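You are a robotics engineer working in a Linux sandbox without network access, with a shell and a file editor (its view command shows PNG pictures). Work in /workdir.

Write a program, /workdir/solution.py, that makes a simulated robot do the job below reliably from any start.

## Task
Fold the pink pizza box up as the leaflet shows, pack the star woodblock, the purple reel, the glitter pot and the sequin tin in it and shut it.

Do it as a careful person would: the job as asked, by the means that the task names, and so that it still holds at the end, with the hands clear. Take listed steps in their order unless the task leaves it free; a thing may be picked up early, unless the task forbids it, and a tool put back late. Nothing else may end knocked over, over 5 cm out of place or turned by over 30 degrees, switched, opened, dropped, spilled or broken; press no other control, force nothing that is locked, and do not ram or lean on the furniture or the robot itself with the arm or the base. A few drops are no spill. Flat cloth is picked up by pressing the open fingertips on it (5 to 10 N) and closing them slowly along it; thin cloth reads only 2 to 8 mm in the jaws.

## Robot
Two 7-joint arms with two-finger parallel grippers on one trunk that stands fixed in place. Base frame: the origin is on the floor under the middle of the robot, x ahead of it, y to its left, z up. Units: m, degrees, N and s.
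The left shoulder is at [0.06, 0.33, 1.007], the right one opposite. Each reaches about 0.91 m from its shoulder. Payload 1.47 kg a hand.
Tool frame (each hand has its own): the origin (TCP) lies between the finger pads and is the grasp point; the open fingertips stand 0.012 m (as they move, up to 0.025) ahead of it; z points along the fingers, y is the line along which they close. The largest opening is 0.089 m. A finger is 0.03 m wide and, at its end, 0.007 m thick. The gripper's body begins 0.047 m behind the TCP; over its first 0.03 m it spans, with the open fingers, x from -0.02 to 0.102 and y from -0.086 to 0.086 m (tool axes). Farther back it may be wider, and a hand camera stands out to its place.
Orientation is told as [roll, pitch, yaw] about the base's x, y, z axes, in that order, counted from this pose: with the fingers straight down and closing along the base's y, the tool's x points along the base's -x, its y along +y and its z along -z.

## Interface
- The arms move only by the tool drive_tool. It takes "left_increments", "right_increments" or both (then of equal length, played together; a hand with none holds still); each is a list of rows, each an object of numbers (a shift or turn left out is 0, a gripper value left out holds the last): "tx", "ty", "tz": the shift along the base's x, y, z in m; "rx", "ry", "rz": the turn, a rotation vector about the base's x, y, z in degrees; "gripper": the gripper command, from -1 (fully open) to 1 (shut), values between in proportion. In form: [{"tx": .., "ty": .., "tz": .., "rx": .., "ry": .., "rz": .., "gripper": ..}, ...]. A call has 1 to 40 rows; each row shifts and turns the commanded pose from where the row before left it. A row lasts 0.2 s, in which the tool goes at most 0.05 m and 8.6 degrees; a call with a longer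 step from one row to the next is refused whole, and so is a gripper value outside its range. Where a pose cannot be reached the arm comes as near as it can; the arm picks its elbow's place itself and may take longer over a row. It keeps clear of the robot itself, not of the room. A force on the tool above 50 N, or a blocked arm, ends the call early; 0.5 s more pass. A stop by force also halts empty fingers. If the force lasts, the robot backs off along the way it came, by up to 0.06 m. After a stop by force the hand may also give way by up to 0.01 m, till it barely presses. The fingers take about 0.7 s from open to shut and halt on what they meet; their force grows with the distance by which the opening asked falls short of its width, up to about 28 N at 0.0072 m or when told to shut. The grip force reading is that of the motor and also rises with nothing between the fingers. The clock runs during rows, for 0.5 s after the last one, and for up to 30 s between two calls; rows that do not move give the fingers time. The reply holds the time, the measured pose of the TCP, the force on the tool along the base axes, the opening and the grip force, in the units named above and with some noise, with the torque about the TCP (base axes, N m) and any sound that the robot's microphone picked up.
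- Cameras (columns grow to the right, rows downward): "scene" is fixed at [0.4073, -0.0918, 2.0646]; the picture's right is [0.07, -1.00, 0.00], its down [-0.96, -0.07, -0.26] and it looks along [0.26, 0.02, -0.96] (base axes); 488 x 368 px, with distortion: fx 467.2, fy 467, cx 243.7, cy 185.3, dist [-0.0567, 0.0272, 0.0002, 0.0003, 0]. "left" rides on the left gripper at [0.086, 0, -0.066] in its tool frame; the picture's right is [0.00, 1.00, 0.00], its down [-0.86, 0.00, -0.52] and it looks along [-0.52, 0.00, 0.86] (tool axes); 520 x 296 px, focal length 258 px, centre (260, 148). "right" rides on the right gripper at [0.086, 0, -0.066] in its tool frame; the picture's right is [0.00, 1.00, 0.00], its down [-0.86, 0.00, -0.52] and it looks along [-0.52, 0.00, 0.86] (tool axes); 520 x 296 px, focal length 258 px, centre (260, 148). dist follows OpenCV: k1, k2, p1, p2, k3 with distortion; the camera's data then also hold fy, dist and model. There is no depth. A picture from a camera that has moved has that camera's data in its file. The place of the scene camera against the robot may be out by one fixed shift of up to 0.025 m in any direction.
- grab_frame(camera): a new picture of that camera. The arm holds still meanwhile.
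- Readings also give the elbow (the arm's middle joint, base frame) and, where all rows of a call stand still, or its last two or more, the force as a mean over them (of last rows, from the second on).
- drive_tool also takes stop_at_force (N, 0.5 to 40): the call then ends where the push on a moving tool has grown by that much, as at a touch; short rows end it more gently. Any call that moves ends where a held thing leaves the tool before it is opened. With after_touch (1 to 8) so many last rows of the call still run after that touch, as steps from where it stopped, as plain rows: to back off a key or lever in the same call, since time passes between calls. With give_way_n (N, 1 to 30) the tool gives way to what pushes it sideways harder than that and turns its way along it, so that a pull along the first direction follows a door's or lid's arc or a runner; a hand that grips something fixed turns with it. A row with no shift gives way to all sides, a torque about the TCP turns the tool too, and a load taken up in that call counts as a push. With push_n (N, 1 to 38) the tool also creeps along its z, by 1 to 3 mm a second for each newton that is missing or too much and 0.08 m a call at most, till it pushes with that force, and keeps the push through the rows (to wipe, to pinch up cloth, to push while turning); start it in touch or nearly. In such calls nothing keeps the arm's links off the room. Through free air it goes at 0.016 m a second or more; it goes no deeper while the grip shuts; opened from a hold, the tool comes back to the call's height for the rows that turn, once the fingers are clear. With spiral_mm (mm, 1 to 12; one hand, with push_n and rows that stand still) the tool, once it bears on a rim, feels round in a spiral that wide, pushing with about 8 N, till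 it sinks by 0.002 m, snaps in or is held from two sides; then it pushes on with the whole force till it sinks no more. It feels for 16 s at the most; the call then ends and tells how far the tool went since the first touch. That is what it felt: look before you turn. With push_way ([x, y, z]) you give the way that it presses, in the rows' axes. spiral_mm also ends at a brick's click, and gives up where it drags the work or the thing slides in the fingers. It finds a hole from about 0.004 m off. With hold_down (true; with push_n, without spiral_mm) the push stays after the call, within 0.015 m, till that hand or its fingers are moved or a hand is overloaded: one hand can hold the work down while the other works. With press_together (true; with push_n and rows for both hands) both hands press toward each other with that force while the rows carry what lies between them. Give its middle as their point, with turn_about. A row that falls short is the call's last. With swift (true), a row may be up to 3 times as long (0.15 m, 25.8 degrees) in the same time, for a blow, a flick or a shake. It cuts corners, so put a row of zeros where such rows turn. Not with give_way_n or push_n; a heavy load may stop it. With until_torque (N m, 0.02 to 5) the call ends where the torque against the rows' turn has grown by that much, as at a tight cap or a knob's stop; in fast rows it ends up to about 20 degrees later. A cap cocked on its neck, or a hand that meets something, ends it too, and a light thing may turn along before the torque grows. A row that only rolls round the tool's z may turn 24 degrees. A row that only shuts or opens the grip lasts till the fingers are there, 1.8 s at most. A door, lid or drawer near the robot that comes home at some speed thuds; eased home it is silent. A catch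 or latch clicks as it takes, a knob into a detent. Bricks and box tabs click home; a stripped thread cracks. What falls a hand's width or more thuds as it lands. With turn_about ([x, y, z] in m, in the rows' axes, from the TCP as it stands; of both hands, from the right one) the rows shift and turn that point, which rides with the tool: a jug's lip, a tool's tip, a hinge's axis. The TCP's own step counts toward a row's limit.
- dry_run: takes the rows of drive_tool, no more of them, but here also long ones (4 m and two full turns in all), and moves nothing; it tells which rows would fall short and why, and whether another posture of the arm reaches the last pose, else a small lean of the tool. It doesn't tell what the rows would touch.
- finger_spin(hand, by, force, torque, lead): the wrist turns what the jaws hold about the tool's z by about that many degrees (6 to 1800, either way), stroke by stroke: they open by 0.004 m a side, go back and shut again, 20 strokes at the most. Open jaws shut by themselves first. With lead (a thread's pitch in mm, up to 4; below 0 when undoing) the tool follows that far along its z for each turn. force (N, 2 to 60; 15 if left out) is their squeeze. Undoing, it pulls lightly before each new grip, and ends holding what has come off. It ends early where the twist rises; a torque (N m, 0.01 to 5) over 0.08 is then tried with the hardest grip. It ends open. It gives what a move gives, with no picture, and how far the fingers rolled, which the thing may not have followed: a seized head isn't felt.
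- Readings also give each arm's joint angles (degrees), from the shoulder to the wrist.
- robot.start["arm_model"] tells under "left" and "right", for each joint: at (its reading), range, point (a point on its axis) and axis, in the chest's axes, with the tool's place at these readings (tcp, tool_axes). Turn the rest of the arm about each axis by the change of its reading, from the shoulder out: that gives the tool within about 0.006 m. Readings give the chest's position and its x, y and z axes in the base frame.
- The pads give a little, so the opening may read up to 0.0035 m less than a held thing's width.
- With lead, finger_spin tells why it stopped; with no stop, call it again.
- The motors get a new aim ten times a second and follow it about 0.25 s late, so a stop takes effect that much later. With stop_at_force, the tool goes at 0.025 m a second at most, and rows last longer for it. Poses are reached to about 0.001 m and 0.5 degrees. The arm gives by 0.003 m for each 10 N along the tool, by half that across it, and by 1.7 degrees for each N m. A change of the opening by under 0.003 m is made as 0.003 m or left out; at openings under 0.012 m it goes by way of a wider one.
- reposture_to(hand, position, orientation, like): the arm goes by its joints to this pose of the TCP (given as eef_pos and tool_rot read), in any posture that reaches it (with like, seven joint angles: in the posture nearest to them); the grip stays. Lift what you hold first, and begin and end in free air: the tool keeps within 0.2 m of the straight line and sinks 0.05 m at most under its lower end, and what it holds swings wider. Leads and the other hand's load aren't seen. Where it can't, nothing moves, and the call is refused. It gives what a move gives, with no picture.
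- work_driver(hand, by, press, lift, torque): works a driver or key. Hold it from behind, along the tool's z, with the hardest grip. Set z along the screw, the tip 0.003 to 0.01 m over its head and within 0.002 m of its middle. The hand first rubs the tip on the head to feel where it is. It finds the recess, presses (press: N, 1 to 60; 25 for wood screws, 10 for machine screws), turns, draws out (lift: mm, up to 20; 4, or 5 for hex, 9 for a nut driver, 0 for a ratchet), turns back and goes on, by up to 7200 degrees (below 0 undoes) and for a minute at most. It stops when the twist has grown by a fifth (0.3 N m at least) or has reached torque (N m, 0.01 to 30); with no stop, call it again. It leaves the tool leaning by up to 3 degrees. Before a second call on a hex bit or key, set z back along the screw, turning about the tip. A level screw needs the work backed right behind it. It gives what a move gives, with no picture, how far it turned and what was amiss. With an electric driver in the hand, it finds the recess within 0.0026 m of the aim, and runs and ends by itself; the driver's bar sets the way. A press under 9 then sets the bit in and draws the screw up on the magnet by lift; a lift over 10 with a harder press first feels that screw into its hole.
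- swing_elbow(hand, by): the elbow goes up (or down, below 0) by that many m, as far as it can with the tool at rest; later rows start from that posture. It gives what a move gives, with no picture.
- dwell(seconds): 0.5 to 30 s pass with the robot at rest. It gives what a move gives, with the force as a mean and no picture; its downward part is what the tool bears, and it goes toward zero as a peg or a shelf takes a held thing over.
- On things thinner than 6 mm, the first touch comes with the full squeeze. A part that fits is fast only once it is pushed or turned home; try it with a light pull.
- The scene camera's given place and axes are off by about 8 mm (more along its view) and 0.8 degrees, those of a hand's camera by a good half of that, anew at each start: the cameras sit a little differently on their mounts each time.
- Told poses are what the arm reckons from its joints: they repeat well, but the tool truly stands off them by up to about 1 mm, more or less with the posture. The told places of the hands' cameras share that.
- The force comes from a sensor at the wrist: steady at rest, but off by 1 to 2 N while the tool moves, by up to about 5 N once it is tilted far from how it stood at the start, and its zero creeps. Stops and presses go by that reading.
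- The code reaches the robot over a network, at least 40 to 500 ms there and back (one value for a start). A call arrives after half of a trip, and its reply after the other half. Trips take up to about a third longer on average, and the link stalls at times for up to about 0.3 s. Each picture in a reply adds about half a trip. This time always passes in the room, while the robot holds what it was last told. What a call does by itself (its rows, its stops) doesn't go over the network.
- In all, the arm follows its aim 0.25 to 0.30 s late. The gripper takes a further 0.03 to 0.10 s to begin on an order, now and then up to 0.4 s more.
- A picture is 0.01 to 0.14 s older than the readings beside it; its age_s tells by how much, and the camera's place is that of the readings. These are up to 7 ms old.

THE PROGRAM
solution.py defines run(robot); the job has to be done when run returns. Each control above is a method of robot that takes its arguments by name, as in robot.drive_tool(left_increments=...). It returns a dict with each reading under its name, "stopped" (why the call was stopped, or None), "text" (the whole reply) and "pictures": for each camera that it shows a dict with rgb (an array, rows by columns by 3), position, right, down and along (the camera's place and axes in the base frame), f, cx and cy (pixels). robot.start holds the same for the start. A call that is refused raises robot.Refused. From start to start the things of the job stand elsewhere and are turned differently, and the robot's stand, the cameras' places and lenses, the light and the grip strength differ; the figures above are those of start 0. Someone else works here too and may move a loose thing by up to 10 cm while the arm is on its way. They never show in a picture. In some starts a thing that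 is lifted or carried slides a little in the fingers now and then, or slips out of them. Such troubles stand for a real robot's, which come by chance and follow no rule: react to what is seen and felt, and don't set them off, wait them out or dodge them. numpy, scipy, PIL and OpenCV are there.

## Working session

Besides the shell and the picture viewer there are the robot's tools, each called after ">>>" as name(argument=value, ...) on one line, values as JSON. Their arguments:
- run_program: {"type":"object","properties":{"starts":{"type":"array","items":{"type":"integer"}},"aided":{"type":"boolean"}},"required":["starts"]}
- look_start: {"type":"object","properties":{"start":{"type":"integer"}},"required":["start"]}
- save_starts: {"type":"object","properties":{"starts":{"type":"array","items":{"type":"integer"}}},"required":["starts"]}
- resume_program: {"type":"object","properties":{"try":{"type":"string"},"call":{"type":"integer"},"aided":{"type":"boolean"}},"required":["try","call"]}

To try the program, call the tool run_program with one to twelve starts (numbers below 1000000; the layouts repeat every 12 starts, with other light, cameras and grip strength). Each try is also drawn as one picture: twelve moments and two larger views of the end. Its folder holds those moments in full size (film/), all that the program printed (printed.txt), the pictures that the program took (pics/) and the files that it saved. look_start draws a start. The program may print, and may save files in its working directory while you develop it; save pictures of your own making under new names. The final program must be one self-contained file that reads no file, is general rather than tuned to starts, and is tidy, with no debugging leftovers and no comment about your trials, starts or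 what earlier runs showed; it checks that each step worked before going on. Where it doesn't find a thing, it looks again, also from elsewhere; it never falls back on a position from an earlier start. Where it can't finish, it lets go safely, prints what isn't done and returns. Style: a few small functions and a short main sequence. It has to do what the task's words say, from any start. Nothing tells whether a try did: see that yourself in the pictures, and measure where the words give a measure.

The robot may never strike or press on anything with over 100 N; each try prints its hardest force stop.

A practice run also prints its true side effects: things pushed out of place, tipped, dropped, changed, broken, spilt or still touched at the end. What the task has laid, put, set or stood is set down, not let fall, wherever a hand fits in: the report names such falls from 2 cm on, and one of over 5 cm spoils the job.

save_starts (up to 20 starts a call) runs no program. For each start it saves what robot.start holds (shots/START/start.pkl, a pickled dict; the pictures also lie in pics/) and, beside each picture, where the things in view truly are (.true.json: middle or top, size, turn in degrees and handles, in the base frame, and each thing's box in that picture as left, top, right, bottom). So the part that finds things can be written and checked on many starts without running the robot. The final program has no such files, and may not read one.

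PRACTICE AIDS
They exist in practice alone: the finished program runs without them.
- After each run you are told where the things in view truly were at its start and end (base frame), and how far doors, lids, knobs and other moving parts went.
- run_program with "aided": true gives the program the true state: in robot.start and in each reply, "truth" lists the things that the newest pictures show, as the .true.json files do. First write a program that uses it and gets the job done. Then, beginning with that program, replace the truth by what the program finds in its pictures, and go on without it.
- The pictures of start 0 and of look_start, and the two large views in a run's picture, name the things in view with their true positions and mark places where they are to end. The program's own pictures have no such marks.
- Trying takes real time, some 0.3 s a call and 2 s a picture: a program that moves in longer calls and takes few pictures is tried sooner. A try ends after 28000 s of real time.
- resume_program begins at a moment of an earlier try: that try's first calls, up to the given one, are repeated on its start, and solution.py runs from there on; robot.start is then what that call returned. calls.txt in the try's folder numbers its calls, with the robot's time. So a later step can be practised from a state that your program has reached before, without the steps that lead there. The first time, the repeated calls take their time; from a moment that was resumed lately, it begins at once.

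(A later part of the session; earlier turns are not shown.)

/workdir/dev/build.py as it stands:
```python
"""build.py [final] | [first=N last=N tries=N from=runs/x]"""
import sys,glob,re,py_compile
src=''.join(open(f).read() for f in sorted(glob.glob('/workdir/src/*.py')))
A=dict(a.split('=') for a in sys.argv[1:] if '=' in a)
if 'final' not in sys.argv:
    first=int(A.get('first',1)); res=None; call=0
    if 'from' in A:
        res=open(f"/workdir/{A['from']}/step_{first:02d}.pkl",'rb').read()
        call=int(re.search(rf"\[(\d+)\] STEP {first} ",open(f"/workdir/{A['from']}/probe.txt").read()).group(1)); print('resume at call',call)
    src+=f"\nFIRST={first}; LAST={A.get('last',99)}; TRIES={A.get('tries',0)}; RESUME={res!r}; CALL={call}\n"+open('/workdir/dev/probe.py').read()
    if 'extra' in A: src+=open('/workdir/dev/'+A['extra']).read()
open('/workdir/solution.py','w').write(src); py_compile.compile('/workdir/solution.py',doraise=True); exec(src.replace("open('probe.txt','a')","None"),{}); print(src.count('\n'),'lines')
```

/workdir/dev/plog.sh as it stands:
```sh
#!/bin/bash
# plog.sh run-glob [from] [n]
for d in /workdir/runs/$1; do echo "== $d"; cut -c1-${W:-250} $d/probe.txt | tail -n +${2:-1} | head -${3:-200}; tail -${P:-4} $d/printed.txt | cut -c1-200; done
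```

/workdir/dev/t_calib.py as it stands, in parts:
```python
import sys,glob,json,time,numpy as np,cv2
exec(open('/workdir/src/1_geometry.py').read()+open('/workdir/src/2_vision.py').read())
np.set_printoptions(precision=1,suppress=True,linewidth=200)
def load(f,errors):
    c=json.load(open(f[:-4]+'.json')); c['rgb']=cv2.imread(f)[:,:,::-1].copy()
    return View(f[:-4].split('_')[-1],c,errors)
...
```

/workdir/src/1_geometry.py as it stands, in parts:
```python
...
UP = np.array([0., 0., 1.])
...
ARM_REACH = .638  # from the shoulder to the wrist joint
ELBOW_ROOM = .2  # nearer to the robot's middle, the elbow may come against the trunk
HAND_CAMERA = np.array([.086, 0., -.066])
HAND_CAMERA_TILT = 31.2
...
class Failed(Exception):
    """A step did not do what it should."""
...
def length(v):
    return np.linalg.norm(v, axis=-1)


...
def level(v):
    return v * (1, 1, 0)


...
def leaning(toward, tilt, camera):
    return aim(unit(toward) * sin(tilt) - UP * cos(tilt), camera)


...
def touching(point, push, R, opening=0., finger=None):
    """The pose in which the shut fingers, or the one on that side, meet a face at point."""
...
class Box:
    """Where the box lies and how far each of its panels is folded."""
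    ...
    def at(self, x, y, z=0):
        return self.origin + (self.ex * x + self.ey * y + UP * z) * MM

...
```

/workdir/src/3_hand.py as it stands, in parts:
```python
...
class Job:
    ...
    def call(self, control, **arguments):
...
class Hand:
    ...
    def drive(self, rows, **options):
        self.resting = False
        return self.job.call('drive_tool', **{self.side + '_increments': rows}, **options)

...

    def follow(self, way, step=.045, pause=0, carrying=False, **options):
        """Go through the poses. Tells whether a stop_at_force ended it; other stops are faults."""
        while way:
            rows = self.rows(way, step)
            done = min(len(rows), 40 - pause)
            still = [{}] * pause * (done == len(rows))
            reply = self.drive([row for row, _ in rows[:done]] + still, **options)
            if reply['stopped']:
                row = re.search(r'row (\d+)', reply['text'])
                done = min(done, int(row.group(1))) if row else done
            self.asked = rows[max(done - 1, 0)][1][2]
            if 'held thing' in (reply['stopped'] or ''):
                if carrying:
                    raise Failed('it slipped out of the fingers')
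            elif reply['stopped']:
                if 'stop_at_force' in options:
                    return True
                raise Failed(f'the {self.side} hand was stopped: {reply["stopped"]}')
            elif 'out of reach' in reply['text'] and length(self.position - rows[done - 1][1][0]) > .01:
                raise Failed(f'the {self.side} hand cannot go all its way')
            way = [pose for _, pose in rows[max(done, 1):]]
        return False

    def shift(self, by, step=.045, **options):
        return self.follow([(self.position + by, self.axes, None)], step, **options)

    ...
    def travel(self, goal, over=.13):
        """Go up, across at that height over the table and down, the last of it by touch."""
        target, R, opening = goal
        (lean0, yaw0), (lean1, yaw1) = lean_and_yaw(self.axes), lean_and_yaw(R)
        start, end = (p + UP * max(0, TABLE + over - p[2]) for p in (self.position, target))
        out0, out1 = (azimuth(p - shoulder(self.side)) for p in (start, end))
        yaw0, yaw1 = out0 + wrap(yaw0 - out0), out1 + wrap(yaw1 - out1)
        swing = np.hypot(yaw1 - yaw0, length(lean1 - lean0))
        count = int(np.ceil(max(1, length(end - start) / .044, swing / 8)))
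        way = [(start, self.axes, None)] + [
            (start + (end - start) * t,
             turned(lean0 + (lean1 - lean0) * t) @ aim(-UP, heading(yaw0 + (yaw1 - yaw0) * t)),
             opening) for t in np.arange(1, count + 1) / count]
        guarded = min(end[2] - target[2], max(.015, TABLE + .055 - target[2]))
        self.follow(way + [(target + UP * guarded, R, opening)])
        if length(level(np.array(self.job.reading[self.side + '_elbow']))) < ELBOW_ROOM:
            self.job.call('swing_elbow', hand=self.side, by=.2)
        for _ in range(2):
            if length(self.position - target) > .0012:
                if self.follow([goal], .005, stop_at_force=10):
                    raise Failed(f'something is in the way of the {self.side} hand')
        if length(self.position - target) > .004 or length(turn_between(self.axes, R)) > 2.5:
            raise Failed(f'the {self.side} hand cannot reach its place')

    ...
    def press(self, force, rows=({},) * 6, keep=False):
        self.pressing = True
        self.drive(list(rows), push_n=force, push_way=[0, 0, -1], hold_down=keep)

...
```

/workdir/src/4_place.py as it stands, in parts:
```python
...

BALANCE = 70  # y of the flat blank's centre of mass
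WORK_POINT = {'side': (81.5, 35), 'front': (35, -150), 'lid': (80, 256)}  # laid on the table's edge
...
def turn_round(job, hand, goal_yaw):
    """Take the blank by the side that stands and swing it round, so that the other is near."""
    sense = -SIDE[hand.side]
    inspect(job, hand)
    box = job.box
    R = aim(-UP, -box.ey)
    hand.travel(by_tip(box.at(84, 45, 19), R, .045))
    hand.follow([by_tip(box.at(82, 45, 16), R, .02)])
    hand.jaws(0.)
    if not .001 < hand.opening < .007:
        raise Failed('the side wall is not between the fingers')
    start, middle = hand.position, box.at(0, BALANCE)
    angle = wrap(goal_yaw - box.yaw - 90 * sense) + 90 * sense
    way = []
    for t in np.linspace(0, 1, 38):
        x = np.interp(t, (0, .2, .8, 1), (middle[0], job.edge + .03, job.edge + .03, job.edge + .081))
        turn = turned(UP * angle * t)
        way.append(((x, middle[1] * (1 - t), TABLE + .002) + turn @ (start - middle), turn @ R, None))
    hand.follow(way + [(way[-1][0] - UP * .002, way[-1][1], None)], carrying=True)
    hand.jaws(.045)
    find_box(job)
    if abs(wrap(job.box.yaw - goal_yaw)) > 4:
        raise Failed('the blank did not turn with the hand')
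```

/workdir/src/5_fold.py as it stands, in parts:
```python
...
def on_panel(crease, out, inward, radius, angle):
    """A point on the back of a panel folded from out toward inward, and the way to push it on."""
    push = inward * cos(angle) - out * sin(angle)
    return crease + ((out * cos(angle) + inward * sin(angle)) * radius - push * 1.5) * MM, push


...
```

```bash
cd /workdir && python3 - <<'EOF'
p='/workdir/src/3_hand.py'; s=open(p).read()
i=s.index("    def follow(self"); j=s.index("    def shift(self")
s=s[:i]+'''    def follow(self, way, step=.045, pause=0, carrying=False, **options):
        """Go through the poses. Tells whether a stop_at_force ended it; other stops are faults."""
        while way:
            rows, poses = zip(*self.rows(way, step))
            done = min(len(rows), 40 - pause)
            reply = self.drive(rows[:done] + ({},) * pause * (done == len(rows)), **options)
            stopped, trouble = reply['stopped'] or '', re.search(r'row (\\d+)', reply['text'])
            if trouble:
                done = min(range(min(int(trouble.group(1)), done), done + 1),
                           key=lambda row: length(poses[row - 1][0] - self.position))
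            self.asked, way = poses[done - 1][2], poses[done:]
            if "robot's body" in reply['text']:
                self.job.call('swing_elbow', hand=self.side, by=.2)
            if 'held thing' in stopped:
                if carrying:
                    raise Failed('it slipped out of the fingers')
            elif stopped:
                if 'stop_at_force' in options:
                    return True
                raise Failed(f'the {self.side} hand was stopped: {stopped}')
        return False

'''+s[j:]
s=s.replace('''        if length(level(np.array(self.job.reading[self.side + '_elbow']))) < ELBOW_ROOM:
            self.job.call('swing_elbow', hand=self.side, by=.2)
''','')
s=s.replace("**{self.side + '_increments': rows}","**{self.side + '_increments': list(rows)}").replace("self.drive(list(rows), push_n","self.drive(rows, push_n")
open(p,'w').write(s)
p='/workdir/src/1_geometry.py'; s=open(p).read()
s=s.replace('''ELBOW_ROOM = .2  # nearer to the robot's middle, the elbow may come against the trunk
''','')
open(p,'w').write(s)
p='/workdir/src/4_place.py'; s=open(p).read()
s=s.replace('''    way = []
    for t in np.linspace(0, 1, 38):
        x = np.interp(t, (0, .2, .8, 1), (middle[0], job.edge + .03, job.edge + .03, job.edge + .081))
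''','''    near, way = job.edge + .03, []
    end = np.clip(UPRIGHT_REACH - .082, near, job.edge + .081)
    for t in np.linspace(0, 1, 38):
        x = np.interp(t, (0, .2, .8, 1), (middle[0], near, near, end))
''')
s=s.replace('''BALANCE = 70 ''','''UPRIGHT_REACH = .69  # the x to which an upright hand gets straight ahead of the robot
BALANCE = 70 ''')
open(p,'w').write(s)
EOF
grep -h "row " runs/042*/texts.txt | sort | uniq -c | cut -c1-220; python3 dev/dry.py | cut -c1-100; python3 dev/build.py tries=2 first=4 last=9 from=runs/041_start2
```

```text
      1 right hand out of reach, approached as far as the arm can: row 1 (row 1: the arm would meet the robot's body; short by 0.006 m and 0.0 degrees)
      4 right hand out of reach, approached as far as the arm can: row 1 (row 1: the arm would meet the robot's body; short by 0.007 m and 2.0 degrees)
      4 right hand out of reach, approached as far as the arm can: row 1 (row 1: the arm would meet the robot's body; short by 0.008 m and 2.0 degrees)
      1 right hand out of reach, approached as far as the arm can: row 1 (row 1: the arm would meet the robot's body; short by 0.011 m and 3.0 degrees)
      1 stopped in row 6 (left hand): the force on the tool changed by as much as was asked; the commanded pose now lies on the row's line, as far along as the tool got
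0.45 fold_side1:r412/l437 !the blank di turn_round0:l615/r284 fold_side-1:r437/l412 fold_ear-1:l427/
0.48 fold_side1:r433/l465 !the blank di turn_round0:l639/r284 fold_side-1:r465/l433 fold_ear-1:l453/
0.531 fold_side1:r470/l514 !the blank di turn_round0:l677/r284 fold_side-1:r514/l470 fold_ear-1:l499
0.57 fold_side1:r499/l551 !the blank di turn_round0:l677/r284 fold_side-1:r551/l499 fold_ear-1:l534/
resume at call 102
1417 lines
```

>>> resume_program(try="041_start2", call=102, aided=true)

```text
start 2: the program did not end by itself; ended at 24772 s after 27004 calls; force stops 0; side effects: kit box is still touched; picture: runs/043_start2/film.png
truly, at the start (base frame, m): pink pizza box middle [0.643, -0.013, 0.741], turned 165.0 degrees; star woodblock middle [0.639, 0.229, 0.752], turned 118.0 degrees; pink pizza box inside top [0.643, -0.014, 0.743], turned 165.0 degrees; purple reel middle [0.882, 0.126, 0.75], turned 174.0 degrees; glitter pot middle [0.77, -0.177, 0.752], turned 107.0 degrees; sequin tin middle [0.763, -0.376, 0.75], turned -67.0 degrees; pink pizza box lid flap middle [0.564, -0.304, 0.741], turned to 0.0 degrees (shut 90.0, open 0.0); pink pizza box lid middle [0.589, -0.212, 0.741], turned to 0.0 degrees (shut 90.0, open 0.0); pink pizza box right lid wing middle [0.5, -0.19, 0.741], turned to 0.0 degrees (shut 90.0, open 0.0); pink pizza box left lid wing middle [0.677, -0.238, 0.741], turned to 0.0 degrees (shut 90.0, open 0.0); pink pizza box right front ear middle [0.575, 0.117, 0.741], turned to 0.0 degrees (shut 90.0, open 0.0); pink pizza box back wall middle [0.616, -0.115, 0.741], turned to -0.0 degrees (shut 90.0, open 0.0); pink pizza box right back ear middle [0.519, -0.088, 0.741], turned to 0.0 degrees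 (shut 90.0, open 0.0); pink pizza box right side middle [0.546, 0.014, 0.741], turned to 0.0 degrees (shut 90.0, open 0.0); pink pizza box left back ear middle [0.713, -0.14, 0.741], turned to 0.0 degrees (shut 90.0, open 0.0); pink pizza box inner wall middle [0.683, 0.132, 0.741], turned to 0.0 degrees (shut 90.0, open 0.0)
truly, at the end (base frame, m): pink pizza box middle [0.57, 0.067, 0.741], turned 168.0 degrees; pink pizza box inside top [0.57, 0.065, 0.743], turned 168.0 degrees; purple reel middle [0.783, 0.192, 0.75], turned 177.0 degrees; glitter pot middle [0.77, -0.177, 0.752], turned 107.0 degrees; sequin tin middle [0.763, -0.376, 0.75], turned -67.0 degrees; pink pizza box right side middle [0.472, 0.088, 0.741], turned to 0.0 degrees (shut 90.0, open 0.0); pink pizza box front wall middle [0.593, 0.17, 0.741], turned to 0.0 degrees (shut 90.0, open 0.0); pink pizza box wall top middle [0.598, 0.192, 0.741], turned to -0.0 degrees (shut 90.0, open 0.0); pink pizza box right back ear middle [0.45, -0.015, 0.741], turned to -0.1 degrees (shut 90.0, open 0.0); pink pizza box inner wall middle [0.602, 0.214, 0.741], turned to 0.0 degrees (shut 90.0, open 0.0); pink pizza box left front ear middle [0.691, 0.15, 0.741], turned to 0.0 degrees (shut 90.0, open 0.0); pink pizza box left side middle [0.669, 0.045, 0.741], turned to 0.0 degrees (shut 90.0, open 0.0); pink pizza box right front ear middle [0.495, 0.192, 0.741], turned to 0.0 degrees (shut 90.0, open 0.0); pink pizza box back wall middle [0.548, -0.037, 0.741], turned to 0.0 degrees (shut 90.0, open 0.0); pink pizza box right lid wing middle [0.437, -0.118, 0.741], turned to -0.0 degrees (shut 90.0, open 0.0); pink pizza box left back ear middle [0.646, -0.057, 0.741], turned to 0.0 degrees (shut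 90.0, open 0.0)
truly, parts that move: pink pizza box lid flap turns from 90 (shut) to 0 (open) degrees: 0 at the start, 0 to 0 on the way, 0 at the end; pink pizza box lid turns from 90 (shut) to 0 (open) degrees: 0 at the start, 0 to 0 on the way, 0 at the end; pink pizza box right lid wing turns from 90 (shut) to 0 (open) degrees: 0 at the start, 0 to 0 on the way, -0 at the end; pink pizza box left lid wing turns from 90 (shut) to 0 (open) degrees: 0 at the start, 0 to 0 on the way, 0 at the end; pink pizza box right front ear turns from 90 (shut) to 0 (open) degrees: 0 at the start, 0 to 0 on the way, 0 at the end; pink pizza box back wall turns from 90 (shut) to 0 (open) degrees: -0 at the start, -0 to -0 on the way, 0 at the end; pink pizza box right back ear turns from 90 (shut) to 0 (open) degrees: 0 at the start, -0.1 to 0 on the way, -0.1 at the end; pink pizza box right side turns from 90 (shut) to 0 (open) degrees: 0 at the start, 0 to 0 on the way, 0 at the end
```

```bash
cd /workdir; dev/plog.sh '043*'; grep -A22 "swing_elbow" runs/043*/texts.txt | grep -v "^left\|^chest" | cut -c1-200 | head -30
```

```text
== /workdir/runs/043_start2
[102] STEP 4 folding the first side [1] t=161
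[112]   inspect q0.85 [569.6  66.2] 167.9 err [-1.4  0.2 -0.1] 
[115]    >> right hand out of reach, approached as far as the arm can: row 1 (row 1: the arm would meet the robot's body; short by 0.006 m and 0.0 degrees)
[116]    >> right hand out of reach, approached as far as the arm can: row 1
[117]    >> right hand out of reach, approached as far as the arm can: row 1 (row 1: the arm would meet the robot's body; short by 0.005 m and 0.0 degrees)
[118]    >> right hand out of reach, approached as far as the arm can: row 1
[119]    >> right hand out of reach, approached as far as the arm can: row 1 (row 1: the arm would meet the robot's body; short by 0.004 m and 0.0 degrees)
[120]    >> right hand out of reach, approached as far as the arm can: row 1
[121]    >> right hand out of reach, approached as far as the arm can: row 1 (row 1: the arm would meet the robot's body; short by 0.004 m and 0.0 degrees)
[122]    >> right hand out of reach, approached as far as the arm can: row 1
[123]    >> right hand out of reach, approached as far as the arm can: row 1 (row 1: the arm would meet the robot's body; short by 0.008 m and 0.0 degrees)
[124]    >> right hand out of reach, approached as far as the arm can: row 1
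[125]    >> right hand out of reach, approached as far as the arm can: row 1 (row 1: the arm would meet the robot's body; short by 0.008 m and 0.0 degrees)
[126]    >> right hand out of reach, approached as far as the arm can: row 1
[127]    >> right hand out of reach, approached as far as the arm can: row 1 (row 1: the arm would meet the robot's body; short by 0.008 m and 0.0 degrees)
[128]    >> right hand out of reach, approached as far as the arm can: row 1
[129]    >> right hand out of reach, approached as far as the arm can: row 1 (row 1: the arm would meet the robot's body; short by 0.008 m and 0.0 degrees)
[130]    >> right hand out of reach, approached as far as the arm can: row 1
[131]    >> right hand out of reach, approached as far as the arm can: row 1 (row 1: the arm would meet the robot's body; short by 0.008 m and 0.0 degrees)
[132]    >> right hand out of reach, approached as far as the arm can: row 1
[133]    >> right hand out of reach, approached as far as the arm can: row 1 (row 1: the arm would meet the robot's body; short by 0.008 m and 0.0 degrees)
[134]    >> right hand out of reach, approached as far as the arm can: row 1
[135]    >> right hand out of reach, approached as far as the arm can: row 1 (row 1: the arm would meet the robot's body; short by 0.008 m and 0.0 degrees)
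[136]    >> right hand out of reach, approached as far as the arm can: row 1
[137]    >> right hand out of reach, approached as far as the arm can: row 1 (row 1: the arm would meet the robot's body; short by 0.008 m and 0.0 degrees)
[138]    >> right hand out of reach, approached as far as the arm can: row 1
[139]    >> right hand out of reach, approached as far as the arm can: row 1 (row 1: the arm would meet the robot's body; short by 0.008 m and 0.0 degrees)
[140]    >> right hand out of reach, approached as far as the arm can: row 1
[141]    >> right hand out of reach, approached as far as the arm can: row 1 (row 1: the arm would meet the robot's body; short by 0.008 m and 0.0 degrees)
[142]    >> right hand out of reach, approached as far as the arm can: row 1
[143]    >> right hand out of reach, approached as far as the arm can: row 1 (row 1: the arm would meet the robot's body; short by 0.008 m and 0.0 degrees)
[144]    >> right hand out of reach, approached as far as the arm can: row 1
[145]    >> right hand out of reach, approached as far as the arm can: row 1 (row 1: the arm would meet the robot's body; short by 0.008 m and 0.0 degrees)
[146]    >> right hand out of reach, approached as far as the arm can: row 1
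[147]    >> right hand out of reach, approached as far as the arm can: row 1 (row 1: the arm would meet the robot's body; short by 0.008 m and 0.0 degrees)
[148]    >> right hand out of reach, approached as far as the arm can: row 1
[149]    >> right hand out of reach, approached as far as the arm can: row 1 (row 1: the arm would meet the robot's body; short by 0.008 m and 0.0 degrees)
[150]    >> right hand out of reach, approached as far as the arm can: row 1
[151]    >> right hand out of reach, approached as far as the arm can: row 1 (row 1: the arm would meet the robot's body; short by 0.008 m and 0.0 degrees)
[152]    >> right hand out of reach, approached as far as the arm can: row 1
[153]    >> right hand out of reach, approached as far as the arm can: row 1 (row 1: the arm would meet the robot's body; short by 0.008 m and 0.0 degrees)
[154]    >> right hand out of reach, approached as far as the arm can: row 1
[155]    >> right hand out of reach, approached as far as the arm can: row 1 (row 1: the arm would meet the robot's body; short by 0.008 m and 0.0 degrees)
[156]    >> right hand out of reach, approached as far as the arm can: row 1
[157]    >> right hand out of reach, approached as far as the arm can: row 1 (row 1: the arm would meet the robot's body; short by 0.008 m and 0.0 degrees)
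[158]    >> right hand out of reach, approached as far as the arm can: row 1
[159]    >> right hand out of reach, approached as far as the arm can: row 1 (row 1: the arm would meet the robot's body; short by 0.008 m and 0.0 degrees)
[160]    >> right hand out of reach, approached as far as the arm can: row 1
[161]    >> right hand out of reach, approached as far as the arm can: row 1 (row 1: the arm would meet the robot's body; short by 0.008 m and 0.0 degrees)
[162]    >> right hand out of reach, approached as far as the arm can: row 1
[163]    >> right hand out of reach, approached as far as the arm can: row 1 (row 1: the arm would meet the robot's body; short by 0.008 m and 0.0 degrees)
[164]    >> right hand out of reach, approached as far as the arm can: row 1
[165]    >> right hand out of reach, approached as far as the arm can: row 1 (row 1: the arm would meet the robot's body; short by 0.008 m and 0.0 degrees)
[166]    >> right hand out of reach, approached as far as the arm can: row 1
[167]    >> right hand out of reach, approached as far as the arm can: row 1 (row 1: the arm would meet the robot's body; short by 0.008 m and 0.0 degrees)
[168]    >> right hand out of reach, approached as far as the arm can: row 1
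[169]    >> right hand out of reach, approached as far as the arm can: row 1 (row 1: the arm would meet the robot's body; short by 0.008 m and 0.0 degrees)
[170]    >> right hand out of reach, approached as far as the arm can: row 1
[171]    >> right hand out of reach, approached as far as the arm can: row 1 (row 1: the arm would meet the robot's body; short by 0.008 m and 0.0 degrees)
[172]    >> right hand out of reach, approached as far as the arm can: row 1
[173]    >> right hand out of reach, approached as far as the arm can: row 1 (row 1: the arm would meet the robot's body; short by 0.008 m and 0.0 degrees)
[174]    >> right hand out of reach, approached as far as the arm can: row 1
[175]    >> right hand out of reach, approached as far as the arm can: row 1 (row 1: the arm would meet the robot's body; short by 0.008 m and 0.0 degrees)
[176]    >> right hand out of reach, approached as far as the arm can: row 1
[177]    >> right hand out of reach, approached as far as the arm can: row 1 (row 1: the arm would meet the robot's body; short by 0.008 m and 0.0 degrees)
[178]    >> right hand out of reach, approached as far as the arm can: row 1
[179]    >> right hand out of reach, approached as far as the arm can: row 1 (row 1: the arm would meet the robot's body; short by 0.008 m and 0.0 degrees)
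[180]    >> right hand out of reach, approached as far as the arm can: row 1
[181]    >> right hand out of reach, approached as far as the arm can: row 1 (row 1: the arm would meet the robot's body; short by 0.008 m and 0.0 degrees)
[182]    >> right hand out of reach, approached as far as the arm can: row 1
[183]    >> right hand out of reach, approached as far as the arm can: row 1 (row 1: the arm would meet the robot's body; short by 0.008 m and 0.0 degrees)
[184]    >> right hand out of reach, approached as far as the arm can: row 1
[185]    >> right hand out of reach, approached as far as the arm can: row 1 (row 1: the arm would meet the robot's body; short by 0.008 m and 0.0 degrees)
[186]    >> right hand out of reach, approached as far as the arm can: row 1
[187]    >> right hand out of reach, approached as far as the arm can: row 1 (row 1: the arm would meet the robot's body; short by 0.008 m and 0.0 degrees)
[188]    >> right hand out of reach, approached as far as the arm can: row 1
[189]    >> right hand out of reach, approached as far as the arm can: row 1 (row 1: the arm would meet the robot's body; short by 0.008 m and 0.0 degrees)
[190]    >> right hand out of reach, approached as far as the arm can: row 1
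[191]    >> right hand out of reach, approached as far as the arm can: row 1 (row 1: the arm would meet the robot's body; short by 0.008 m and 0.0 degrees)
[192]    >> right hand out of reach, approached as far as the arm can: row 1
[193]    >> right hand out of reach, approached as far as the arm can: row 1 (row 1: the arm would meet the robot's body; short by 0.008 m and 0.0 degrees)
[194]    >> right hand out of reach, approached as far as the arm can: row 1
[195]    >> right hand out of reach, approached as far as the arm can: row 1 (row 1: the arm would meet the robot's body; short by 0.008 m and 0.0 degrees)
[196]    >> right hand out of reach, approached as far as the arm can: row 1
[197]    >> right hand out of reach, approached as far as the arm can: row 1 (row 1: the arm would meet the robot's body; short by 0.008 m and 0.0 degrees)
[198]    >> right hand out of reach, approached as far as the arm can: row 1
[199]    >> right hand out of reach, approached as far as the arm can: row 1 (row 1: the arm would meet the robot's body; short by 0.008 m and 0.0 degrees)
[200]    >> right hand out of reach, approached as far as the arm can: row 1
[201]    >> right hand out of reach, approached as far as the arm can: row 1 (row 1: the arm would meet the robot's body; short by 0.008 m and 0.0 degrees)
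[202]    >> right hand out of reach, approached as far as the arm can: row 1
[203]    >> right hand out of reach, approached as far as the arm can: row 1 (row 1: the arm would meet the robot's body; short by 0.008 m and 0.0 degrees)
[204]    >> right hand out of reach, approached as far as the arm can: row 1
[205]    >> right hand out of reach, approached as far as the arm can: row 1 (row 1: the arm would meet the robot's body; short by 0.008 m and 0.0 degrees)
[206]    >> right hand out of reach, approached as far as the arm can: row 1
[207]    >> right hand out of reach, approached as far as the arm can: row 1 (row 1: the arm would meet the robot's body; short by 0.008 m and 0.0 degrees)
[208]    >> right hand out of reach, approached as far as the arm can: row 1
[209]    >> right hand out of reach, approached as far as the arm can: row 1 (row 1: the arm would meet the robot's body; short by 0.008 m and 0.0 degrees)
[210]    >> right hand out of reach, approached as far as the arm can: row 1
[211]    >> right hand out of reach, approached as far as the arm can: row 1 (row 1: the arm would meet the robot's body; short by 0.008 m and 0.0 degrees)
[212]    >> right hand out of reach, approached as far as the arm can: row 1
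[213]    >> right hand out of reach, approached as far as the arm can: row 1 (row 1: the arm would meet the robot's body; short by 0.008 m and 0.0 degrees)
[214]    >> right hand out of reach, approached as far as the arm can: row 1
[215]    >> right hand out of reach, approached as far as the arm can: row 1 (row 1: the arm would meet the robot's body; short by 0.008 m and 0.0 degrees)
[216]    >> right hand out of reach, approached as far as the arm can: row 1
[217]    >> right hand out of reach, approached as far as the arm can: row 1 (row 1: the arm would meet the robot's body; short by 0.008 m and 0.0 degrees)
[218]    >> right hand out of reach, approached as far as the arm can: row 1
[219]    >> right hand out of reach, approached as far as the arm can: row 1 (row 1: the arm would meet the robot's body; short by 0.008 m and 0.0 degrees)
[220]    >> right hand out of reach, approached as far as the arm can: row 1
[221]    >> right hand out of reach, approached as far as the arm can: row 1 (row 1: the arm would meet the robot's body; short by 0.008 m and 0.0 degrees)
[222]    >> right hand out of reach, approached as far as the arm can: row 1
[223]    >> right hand out of reach, approached as far as the arm can: row 1 (row 1: the arm would meet the robot's body; short by 0.008 m and 0.0 degrees)
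[224]    >> right hand out of reach, approached as far as the arm can: row 1
[225]    >> right hand out of reach, approached as far as the arm can: row 1 (row 1: the arm would meet the robot's body; short by 0.008 m and 0.0 degrees)
[226]    >> right hand out of reach, approached as far as the arm can: row 1
[227]    >> right hand out of reach, approached as far as the arm can: row 1 (row 1: the arm would meet the robot's body; short by 0.008 m and 0.0 degrees)
[228]    >> right hand out of reach, approached as far as the arm can: row 1
[229]    >> right hand out of reach, approached as far as the arm can: row 1 (row 1: the arm would meet the robot's body; short by 0.008 m and 0.0 degrees)
[230]    >> right hand out of reach, approached as far as the arm can: row 1
[231]    >> right hand out of reach, approached as far as the arm can: row 1 (row 1: the arm would meet the robot's body; short by 0.008 m and 0.0 degrees)
[232]    >> right hand out of reach, approached as far as the arm can: row 1
[233]    >> right hand out of reach, approached as far as the arm can: row 1 (row 1: the arm would meet the robot's body; short by 0.008 m and 0.0 degrees)
[234]    >> right hand out of reach, approached as far as the arm can: row 1
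[235]    >> right hand out of reach, approached as far as the arm can: row 1 (row 1: the arm would meet the robot's body; short by 0.008 m and 0.0 degrees)
[236]    >> right hand out of reach, approached as far as the arm can: row 1
[237]    >> right hand out of reach, approached as far as the arm can: row 1 (row 1: the arm would meet the robot's body; short by 0.008 m and 0.0 degrees)
[238]    >> right hand out of reach, approached as far as the arm can: row 1
[239]    >> right hand out of reach, approached as far as the arm can: row 1 (row 1: the arm would meet the robot's body; short by 0.008 m and 0.0 degrees)
[240]    >> right hand out of reach, approached as far as the arm can: row 1
[241]    >> right hand out of reach, approached as far as the arm can: row 1 (row 1: the arm would meet the robot's body; short by 0.008 m and 0.0 degrees)
[242]    >> right hand out of reach, approached as far as the arm can: row 1
[243]    >> right hand out of reach, approached as far as the arm can: row 1 (row 1: the arm would meet the robot's body; short by 0.008 m and 0.0 degrees)
[244]    >> right hand out of reach, approached as far as the arm can: row 1
[245]    >> right hand out of reach, approached as far as the arm can: row 1 (row 1: the arm would meet the robot's body; short by 0.008 m and 0.0 degrees)
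[246]    >> right hand out of reach, approached as far as the arm can: row 1
[247]    >> right hand out of reach, approached as far as the arm can: row 1 (row 1: the arm would meet the robot's body; short by 0.008 m and 0.0 degrees)
[248]    >> right hand out of reach, approached as far as the arm can: row 1
[249]    >> right hand out of reach, approached as far as the arm can: row 1 (row 1: the arm would meet the robot's body; short by 0.008 m and 0.0 degrees)
[250]    >> right hand out of reach, approached as far as the arm can: row 1
[251]    >> right hand out of reach, approached as far as the arm can: row 1 (row 1: the arm would meet the robot's body; short by 0.008 m and 0.0 degrees)
[252]    >> right hand out of reach, approached as far as the arm can: row 1
[253]    >> right hand out of reach, approached as far as the arm can: row 1 (row 1: the arm would meet the robot's body; short by 0.008 m and 0.0 degrees)
[254]    >> right hand out of reach, approached as far as the arm can: row 1
[255]    >> right hand out of reach, approached as far as the arm can: row 1 (row 1: the arm would meet the robot's body; short by 0.008 m and 0.0 degrees)
[256]    >> right hand out of reach, approached as far as the arm can: row 1
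[257]    >> right hand out of reach, approached as far as the arm can: row 1 (row 1: the arm would meet the robot's body; short by 0.008 m and 0.0 degrees)
[258]    >> right hand out of reach, approached as far as the arm can: row 1
[259]    >> right hand out of reach, approached as far as the arm can: row 1 (row 1: the arm would meet the robot's body; short by 0.008 m and 0.0 degrees)
[260]    >> right hand out of reach, approached as far as the arm can: row 1
[261]    >> right hand out of reach, approached as far as the arm can: row 1 (row 1: the arm would meet the robot's body; short by 0.008 m and 0.0 degrees)
[262]    >> right hand out of reach, approached as far as the arm can: row 1
[263]    >> right hand out of reach, approached as far as the arm can: row 1 (row 1: the arm would meet the robot's body; short by 0.008 m and 0.0 degrees)
[264]    >> right hand out of reach, approached as far as the arm can: row 1
[265]    >> right hand out of reach, approached as far as the arm can: row 1 (row 1: the arm would meet the robot's body; short by 0.008 m and 0.0 degrees)
[266]    >> right hand out of reach, approached as far as the arm can: row 1
[267]    >> right hand out of reach, approached as far as the arm can: row 1 (row 1: the arm would meet the robot's body; short by 0.008 m and 0.0 degrees)
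[268]    >> right hand out of reach, approached as far as the arm can: row 1
[269]    >> right hand out of reach, approached as far as the arm can: row 1 (row 1: the arm would meet the robot's body; short by 0.008 m and 0.0 degrees)
[270]    >> right hand out of reach, approached as far as the arm can: row 1
[271]    >> right hand out of reach, approached as far as the arm can: row 1 (row 1: the arm would meet the robot's body; short by 0.008 m and 0.0 degrees)
[272]    >> right hand out of reach, approached as far as the arm can: row 1
[273]    >> right hand out of reach, approached as far as the arm can: row 1 (row 1: the arm would meet the robot's body; short by 0.008 m and 0.0 degrees)
[274]    >> right hand out of reach, approached as far as the arm can: row 1
[275]    >> right hand out of reach, approached as far as the arm can: row 1 (row 1: the arm would meet the robot's body; short by 0.008 m and 0.0 degrees)
[276]    >> right hand out of reach, approached as far as the arm can: row 1
[277]    >> right hand out of reach, approached as far as the arm can: row 1 (row 1: the arm would meet the robot's body; short by 0.008 m and 0.0 degrees)
[278]    >> right hand out of reach, approached as far as the arm can: row 1
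[279]    >> right hand out of reach, approached as far as the arm can: row 1 (row 1: the arm would meet the robot's body; short by 0.008 m and 0.0 degrees)
[280]    >> right hand out of reach, approached as far as the arm can: row 1
[281]    >> right hand out of reach, approached as far as the arm can: row 1 (row 1: the arm would meet the robot's body; short by 0.008 m and 0.0 degrees)
[282]    >> right hand out of reach, approached as far as the arm can: row 1
[283]    >> right hand out of reach, approached as far as the arm can: row 1 (row 1: the arm would meet the robot's body; short by 0.008 m and 0.0 degrees)
[284]    >> right hand out of reach, approached as far as the arm can: row 1
[285]    >> right hand out of reach, approached as far as the arm can: row 1 (row 1: the arm would meet the robot's body; short by 0.008 m and 0.0 degrees)
[286]    >> right hand out of reach, approached as far as the arm can: row 1
[287]    >> right hand out of reach, approached as far as the arm can: row 1 (row 1: the arm would meet the robot's body; short by 0.008 m and 0.0 degrees)
[288]    >> right hand out of reach, approached as far as the arm can: row 1
[289]    >> right hand out of reach, approached as far as the arm can: row 1 (row 1: the arm would meet the robot's body; short by 0.008 m and 0.0 degrees)
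[290]    >> right hand out of reach, approached as far as the arm can: row 1
[291]    >> right hand out of reach, approached as far as the arm can: row 1 (row 1: the arm would meet the robot's body; short by 0.008 m and 0.0 degrees)
[292]    >> right hand out of reach, approached as far as the arm can: row 1
[293]    >> right hand out of reach, approached as far as the arm can: row 1 (row 1: the arm would meet the robot's body; short by 0.008 m and 0.0 degrees)
[294]    >> right hand out of reach, approached as far as the arm can: row 1
[295]    >> right hand out of reach, approached as far as the arm can: row 1 (row 1: the arm would meet the robot's body; short by 0.008 m and 0.0 degrees)
[296]    >> right hand out of reach, approached as far as the arm can: row 1
[297]    >> right hand out of reach, approached as far as the arm can: row 1 (row 1: the arm would meet the robot's body; short by 0.008 m and 0.0 degrees)
[298]    >> right hand out of reach, approached as far as the arm can: row 1
[299]    >> right hand out of reach, approached as far as the arm can: row 1 (row 1: the arm would meet the robot's body; short by 0.008 m and 0.0 degrees)
[300]    >> right hand out of reach, approached as far as the arm can: row 1
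[301]    >> right hand out of reach, approached as far as the arm can: row 1 (row 1: the arm would meet the robot's body; short by 0.008 m and 0.0 degrees)
[302]    >> right hand out of reach, approached as far as the arm can: row 1
[303]    >> right hand out of reach, approached as far as the arm can: row 1 (row 1: the arm would meet the robot's body; short by 0.008 m and 0.0 degrees)
[304]    >> right hand out of reach, approached as far as the arm can: row 1
[305]    >> right hand out of reach, approached as far as the arm can: row 1 (row 1: the arm would meet the robot's body; short by 0.008 m and 0.0 degrees)
[306]    >> right hand out of reach, approached as far as the arm can: row 1
[307]    >> right hand out of reach, approached as far as the arm can: row 1 (row 1: the arm would meet the robot's body; short by 0.008 m and 0.0 degrees)
[308]    >> right hand out of reach, approached as far as the arm can: row 1
[309]    >> right hand out of reach, approached as far as the arm can: row 1 (row 1: the arm would meet the robot's body; short by 0.008 m and 0.0 degrees)
[310]    >> right hand out of reach, approached as far as the arm can: row 1
[311]    >> right hand out of reach, approached as far as the arm can: row 1 (row 1: the arm would meet the robot's body; short by 0.008 m and 0.0 degrees)
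[312]    >> right hand out of reach, approached as far as the arm can: row 1
#### [116] swing_elbow {'hand': 'right', 'by': 0.2} 
time_s: 186.9
right_eef_pos: [0.43, 0.0607, 0.7498]
right_tool_rot: [-47.9, 0.1, 77.7]
right_ft_force: [-0.1, -0.2, 0.5]
right_ft_torque: [0.03, 0.05, 0.04]
right_opening: 0.036
right_finger_force: 0.1
right_joint angles: [-52.7, -77.9, 115.5, 121.9, 49.7, 21.5, 144.6]
right_elbow: [-0.0793, -0.07, 1.046]
right hand out of reach, approached as far as the arm can: row 1
#### [117] drive_tool {'right_increments': 24} 
--
#### [118] swing_elbow {'hand': 'right', 'by': 0.2} 
time_s: 188.7
right_eef_pos: [0.4319, 0.0601, 0.7493]
right_tool_rot: [-47.9, 0.1, 77.7]
right_ft_force: [-0.2, 0.1, 0.5]
right_ft_torque: [0.01, 0.04, 0.0]
right_opening: 0.036
right_finger_force: 0.1
right_joint angles: [-53.0, -77.9, 115.6, 121.8, 49.8, 21.3, 144.4]
right_elbow: [-0.0771, -0.069, 1.0459]
right hand out of reach, approached as far as the arm can: row 1
#### [119] drive_tool {'right_increments': 24} 
--
#### [120] swing_elbow {'hand': 'right', 'by': 0.2} 
time_s: 190.6
right_eef_pos: [0.4337, 0.0595, 0.7496]
right_tool_rot: [-47.9, 0.1, 77.7]
```

```bash
cd /workdir; grep -n "while " src/*.py; du -sh runs/043*; head -c 300000 runs/043*/texts.txt > /tmp/t43.txt; mv /tmp/t43.txt runs/043_start2/texts.txt; grep -A30 "^#### \[1\(0[3-9]\|1[0-4]\)\]" runs/043*/texts.txt | grep "####\|right_joint angles\|right_elbow\|right_eef" | head -50 | paste -sd' ' | sed 's/####/\n/g' | cut -c1-250; python3 -c "
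import pickle,numpy as np
S=pickle.load(open('/workdir/shots/0/start.pkl','rb'));m=S['arm_model']['right'];print(m['range'])"
```

```text
src/1_geometry.py:5:box down while the other creases. Lengths on the box are in mm, all others in m.
src/3_hand.py:100:        while way:
src/3_hand.py:189:        while not self.reaches(goal, R):
src/6_pack.py:181:    """Bring the lid over with one hand while the other steadies the box and tucks the flap in."""
32M	runs/043_start2

 [103] drive_tool {'left_increments': 14}  right_eef_pos: [0.3, -0.4198, 0.9799] right_joint angles: [-6.5, -46.0, -11.1, 151.6, -8.3, 73.9, -12.1] right_elbow: [-0.1149, -0.3201, 1.2481] 
 [104] drive_tool {'left_increments': 4, 'stop_at_force': 10}  right_eef_pos: [0.3, -0.4198, 0.9799] right_joint angles: [-6.5, -46.0, -11.1, 151.6, -8.3, 73.9, -12.1] right_elbow: [-0.1149, -0.3201, 1.2481] 
 [105] drive_tool {'left_increments': 1, 'stop_at_force': 10}  right_eef_pos: [0.3, -0.4198, 0.9799] right_joint angles: [-6.5, -46.0, -11.1, 151.6, -8.3, 73.9, -12.1] right_elbow: [-0.1149, -0.3201, 1.2481] 
 [106] drive_tool {'left_increments': 7, 'stop_at_force': 3}  right_eef_pos: [0.3, -0.4198, 0.9799] right_joint angles: [-6.5, -46.0, -11.1, 151.6, -8.3, 73.9, -12.1] right_elbow: [-0.1149, -0.3201, 1.2481] 
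 [107] drive_tool {'left_increments': 6, 'push_n': 25, 'push_way': [0, 0, -1], 'hold_down': True}  right_eef_pos: [0.2992, -0.4198, 0.9803] right_joint angles: [-6.5, -46.0, -11.1, 151.6, -8.3, 73.9, -12.1] right_elbow: [-0.1149, -0.3201, 1.2481] 
 [108] drive_tool {'left_increments': 2, 'push_n': 25, 'push_way': [0, 0, -1], 'hold_down': True}  right_eef_pos: [0.2995, -0.4199, 0.9801] right_joint angles: [-6.5, -46.0, -11.1, 151.6, -8.3, 73.9, -12.1] right_elbow: [-0.1149, -0.3201, 1.2481] 
 [109] drive_tool {'right_increments': 10}  right_eef_pos: [0.4695, -0.1194, 0.9698] right_joint angles: [-5.3, -20.9, 36.0, 145.1, -8.5, 25.4, 38.8] right_elbow: [-0.002, -0.2928, 1.296] 
 [110] drive_tool {'right_increments': 1, 'stop_at_force': 10}  right_eef_pos: [0.4682, -0.1194, 0.9689] right_joint angles: [-5.1, -21.1, 36.0, 145.3, -8.4, 25.3, 38.9] right_elbow: [-0.003, -0.2931, 1.2959] 
 [111] drive_tool {'right_increments': 1}  right_eef_pos: [0.4683, -0.1194, 0.9689] right_joint angles: [-5.1, -21.1, 36.0, 145.3, -8.4, 25.3, 38.9] right_elbow: [-0.003, -0.2931, 1.2959] 
 [112] grab_frame {'camera': 'right'}  
 [113] drive_tool {'right_increments': 16}  right_eef_pos: [0.4278, 0.0606, 0.795] right_joint angles: [-53.1, -64.5, 113.4, 126.8, 27.3, 18.2, 156.0] right_elbow: [-0.066, -0.0821, 1.1139] 
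 [114] drive_tool {'right_increments': 10, 'stop_at_force': 10}  right_eef_pos: [0.4283, 0.0609, 0.7495] right_joint angles: [-52.4, -77.9, 115.5, 122.1, 49.8, 21.4, 144.6] right_elbow: [-0.0801, -0.0699, 1.046] 
 [115] drive_tool {'right_increments': 24} 
[[-175.0, 175.0], [-116.0, 118.0], [-175.0, 175.0], [-3.0, 181.0], [-175.0, 175.0], [-95.0, 178.0], [-175.0, 175.0]]
```

```bash
cd /workdir && cat > dev/t6.py <<'EOF'
import sys; sys.argv=sys.argv[:1]
exec(open('/workdir/dev/off.py').read())
sys.path.insert(0,'/workdir/dev'); import kin
for yaw in (165,180,195):
  box=Box(np.array([.569,.066,0]),yaw,1); out,crease=box.ex,box.at(81.5,35,1.5)
  def pose(angle):
    R = leaning(-out, np.interp(angle, (50, 125), (48, 25)), box.ey)
    return touching(*on_panel(crease, out, UP, 28, angle), R, .036, out)
  p,R,_=pose(-33); p=p+out*.03
  for q0 in ([60,10,0,135,-60,60,0],[60,10,0,135,60,60,0],[60,10,0,135,90,60,90]):
    q,e=kin.ik('right',p+UP*.16,R,q0); print(yaw,q0,np.round(q),round(e,1),kin.fk('right',q,True)[2][3]*1000)
    for P,Q in [(p+UP*.08,R),(p,R)]+[pose(a)[:2] for a in (50,90,125,165)]:
        q,e=kin.ik('right',P,Q,q)
        if P is p or Q is not R: print('      ',np.round(q),round(e,1),np.round(kin.fk('right',q,True)[2][3]*1000))
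    if yaw!=165: break
EOF
timeout 200 python3 dev/t6.py
```

```text
165 [60, 10, 0, 135, -60, 60, 0] [  55.   14.    8.  119.  -64.   56. -150.] 0.0 [ 123.4 -227.2 1279. ]
       [  57.   35.    4.  116.  -79.   50. -129.] 0.0 [ 170. -152. 1219.]
       [  54.   29.    4.  117.  -77.   49. -136.] 0.0 [ 168. -174. 1236.]
       [  44.   28.    7.  115.  -64.   40. -154.] 0.0 [ 186. -199. 1242.]
       [  34.   30.   13.  111.  -50.   37. -171.] 0.0 [ 211. -214. 1236.]
       [  34.   32.   12.  109.  -51.   36. -171.] 0.0 [ 220. -210. 1227.]
165 [60, 10, 0, 135, 60, 60, 0] [ 70.  40.   0.  87. 124. -63.  27.] 0.0 [ 137.8 -113.6 1196. ]
       [ 74.  59.  -4.  87. 118. -52.  45.] 0.0 [ 138.  -64. 1114.]
       [ 71.  54.  -4.  87. 118. -53.  39.] 0.0 [ 152.  -79. 1138.]
       [ 58.  51.   3.  80. 130. -51.  19.] 0.0 [ 194. -107. 1152.]
       [ 47.  54.  10.  68. 141. -54.   0.] 0.0 [ 235. -126. 1135.]
       [ 47.  57.  10.  66. 140. -54.  -1.] 0.0 [ 242. -125. 1123.]
165 [60, 10, 0, 135, 90, 60, 90] [  75.   14.  -13.  120.  -60.   52. -152.] 0.0 [ 103.6 -217.2 1279. ]
       [  74.   35.  -15.  117.  -70.   41. -132.] 0.0 [ 130. -130. 1217.]
       [  72.   30.  -16.  117.  -69.   41. -139.] 0.0 [ 133. -153. 1235.]
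       [  60.   28.  -11.  116.  -55.   34. -158.] 0.0 [ 159. -177. 1242.]
       [  48.   29.   -3.  112.  -40.   33. -177.] 0.0 [ 187. -192. 1238.]
       [  47.   32.   -3.  111.  -40.   31. -177.] 0.0 [ 197. -187. 1229.]
180 [60, 10, 0, 135, -60, 60, 0] [  56.    4.   -1.  133.  -77.   38. -154.] 0.0 [ 100.8 -272.7 1296.2]
       [  56.   28.   -2.  128. -101.   37. -123.] 0.0 [ 163. -179. 1242.]
       [  54.   23.   -4.  127.  -97.   34. -132.] 0.0 [ 159. -200. 1256.]
       [  43.   23.    1.  122.  -75.   25. -159.] 0.0 [ 179. -218. 1255.]
       [ 30.  27.  11. 117. -53.  26. 176.] 0.0 [ 209. -231. 1245.]
       [ 31.  30.  10. 115. -54.  25. 176.] 0.0 [ 220. -225. 1235.]
195 [60, 10, 0, 135, -60, 60, 0] [  51.   -2.   -9.  140.  -98.   20. -154.] 0.0 [  93.8 -301.8 1301.4]
       [  47.   24.   -2.  133. -132.   30. -112.] 0.0 [ 175. -208. 1253.]
       [  46.   21.   -5.  130. -127.   23. -121.] 0.0 [ 168. -223. 1263.]
       [  38.   22.   -3.  124.  -92.   11. -160.] 0.0 [ 188. -233. 1258.]
       [ 25.  26.  11. 121. -53.  16. 158.] 0.0 [ 214. -246. 1248.]
       [ 26.  29.   9. 118. -54.  15. 159.] 0.0 [ 226. -240. 1237.]
```

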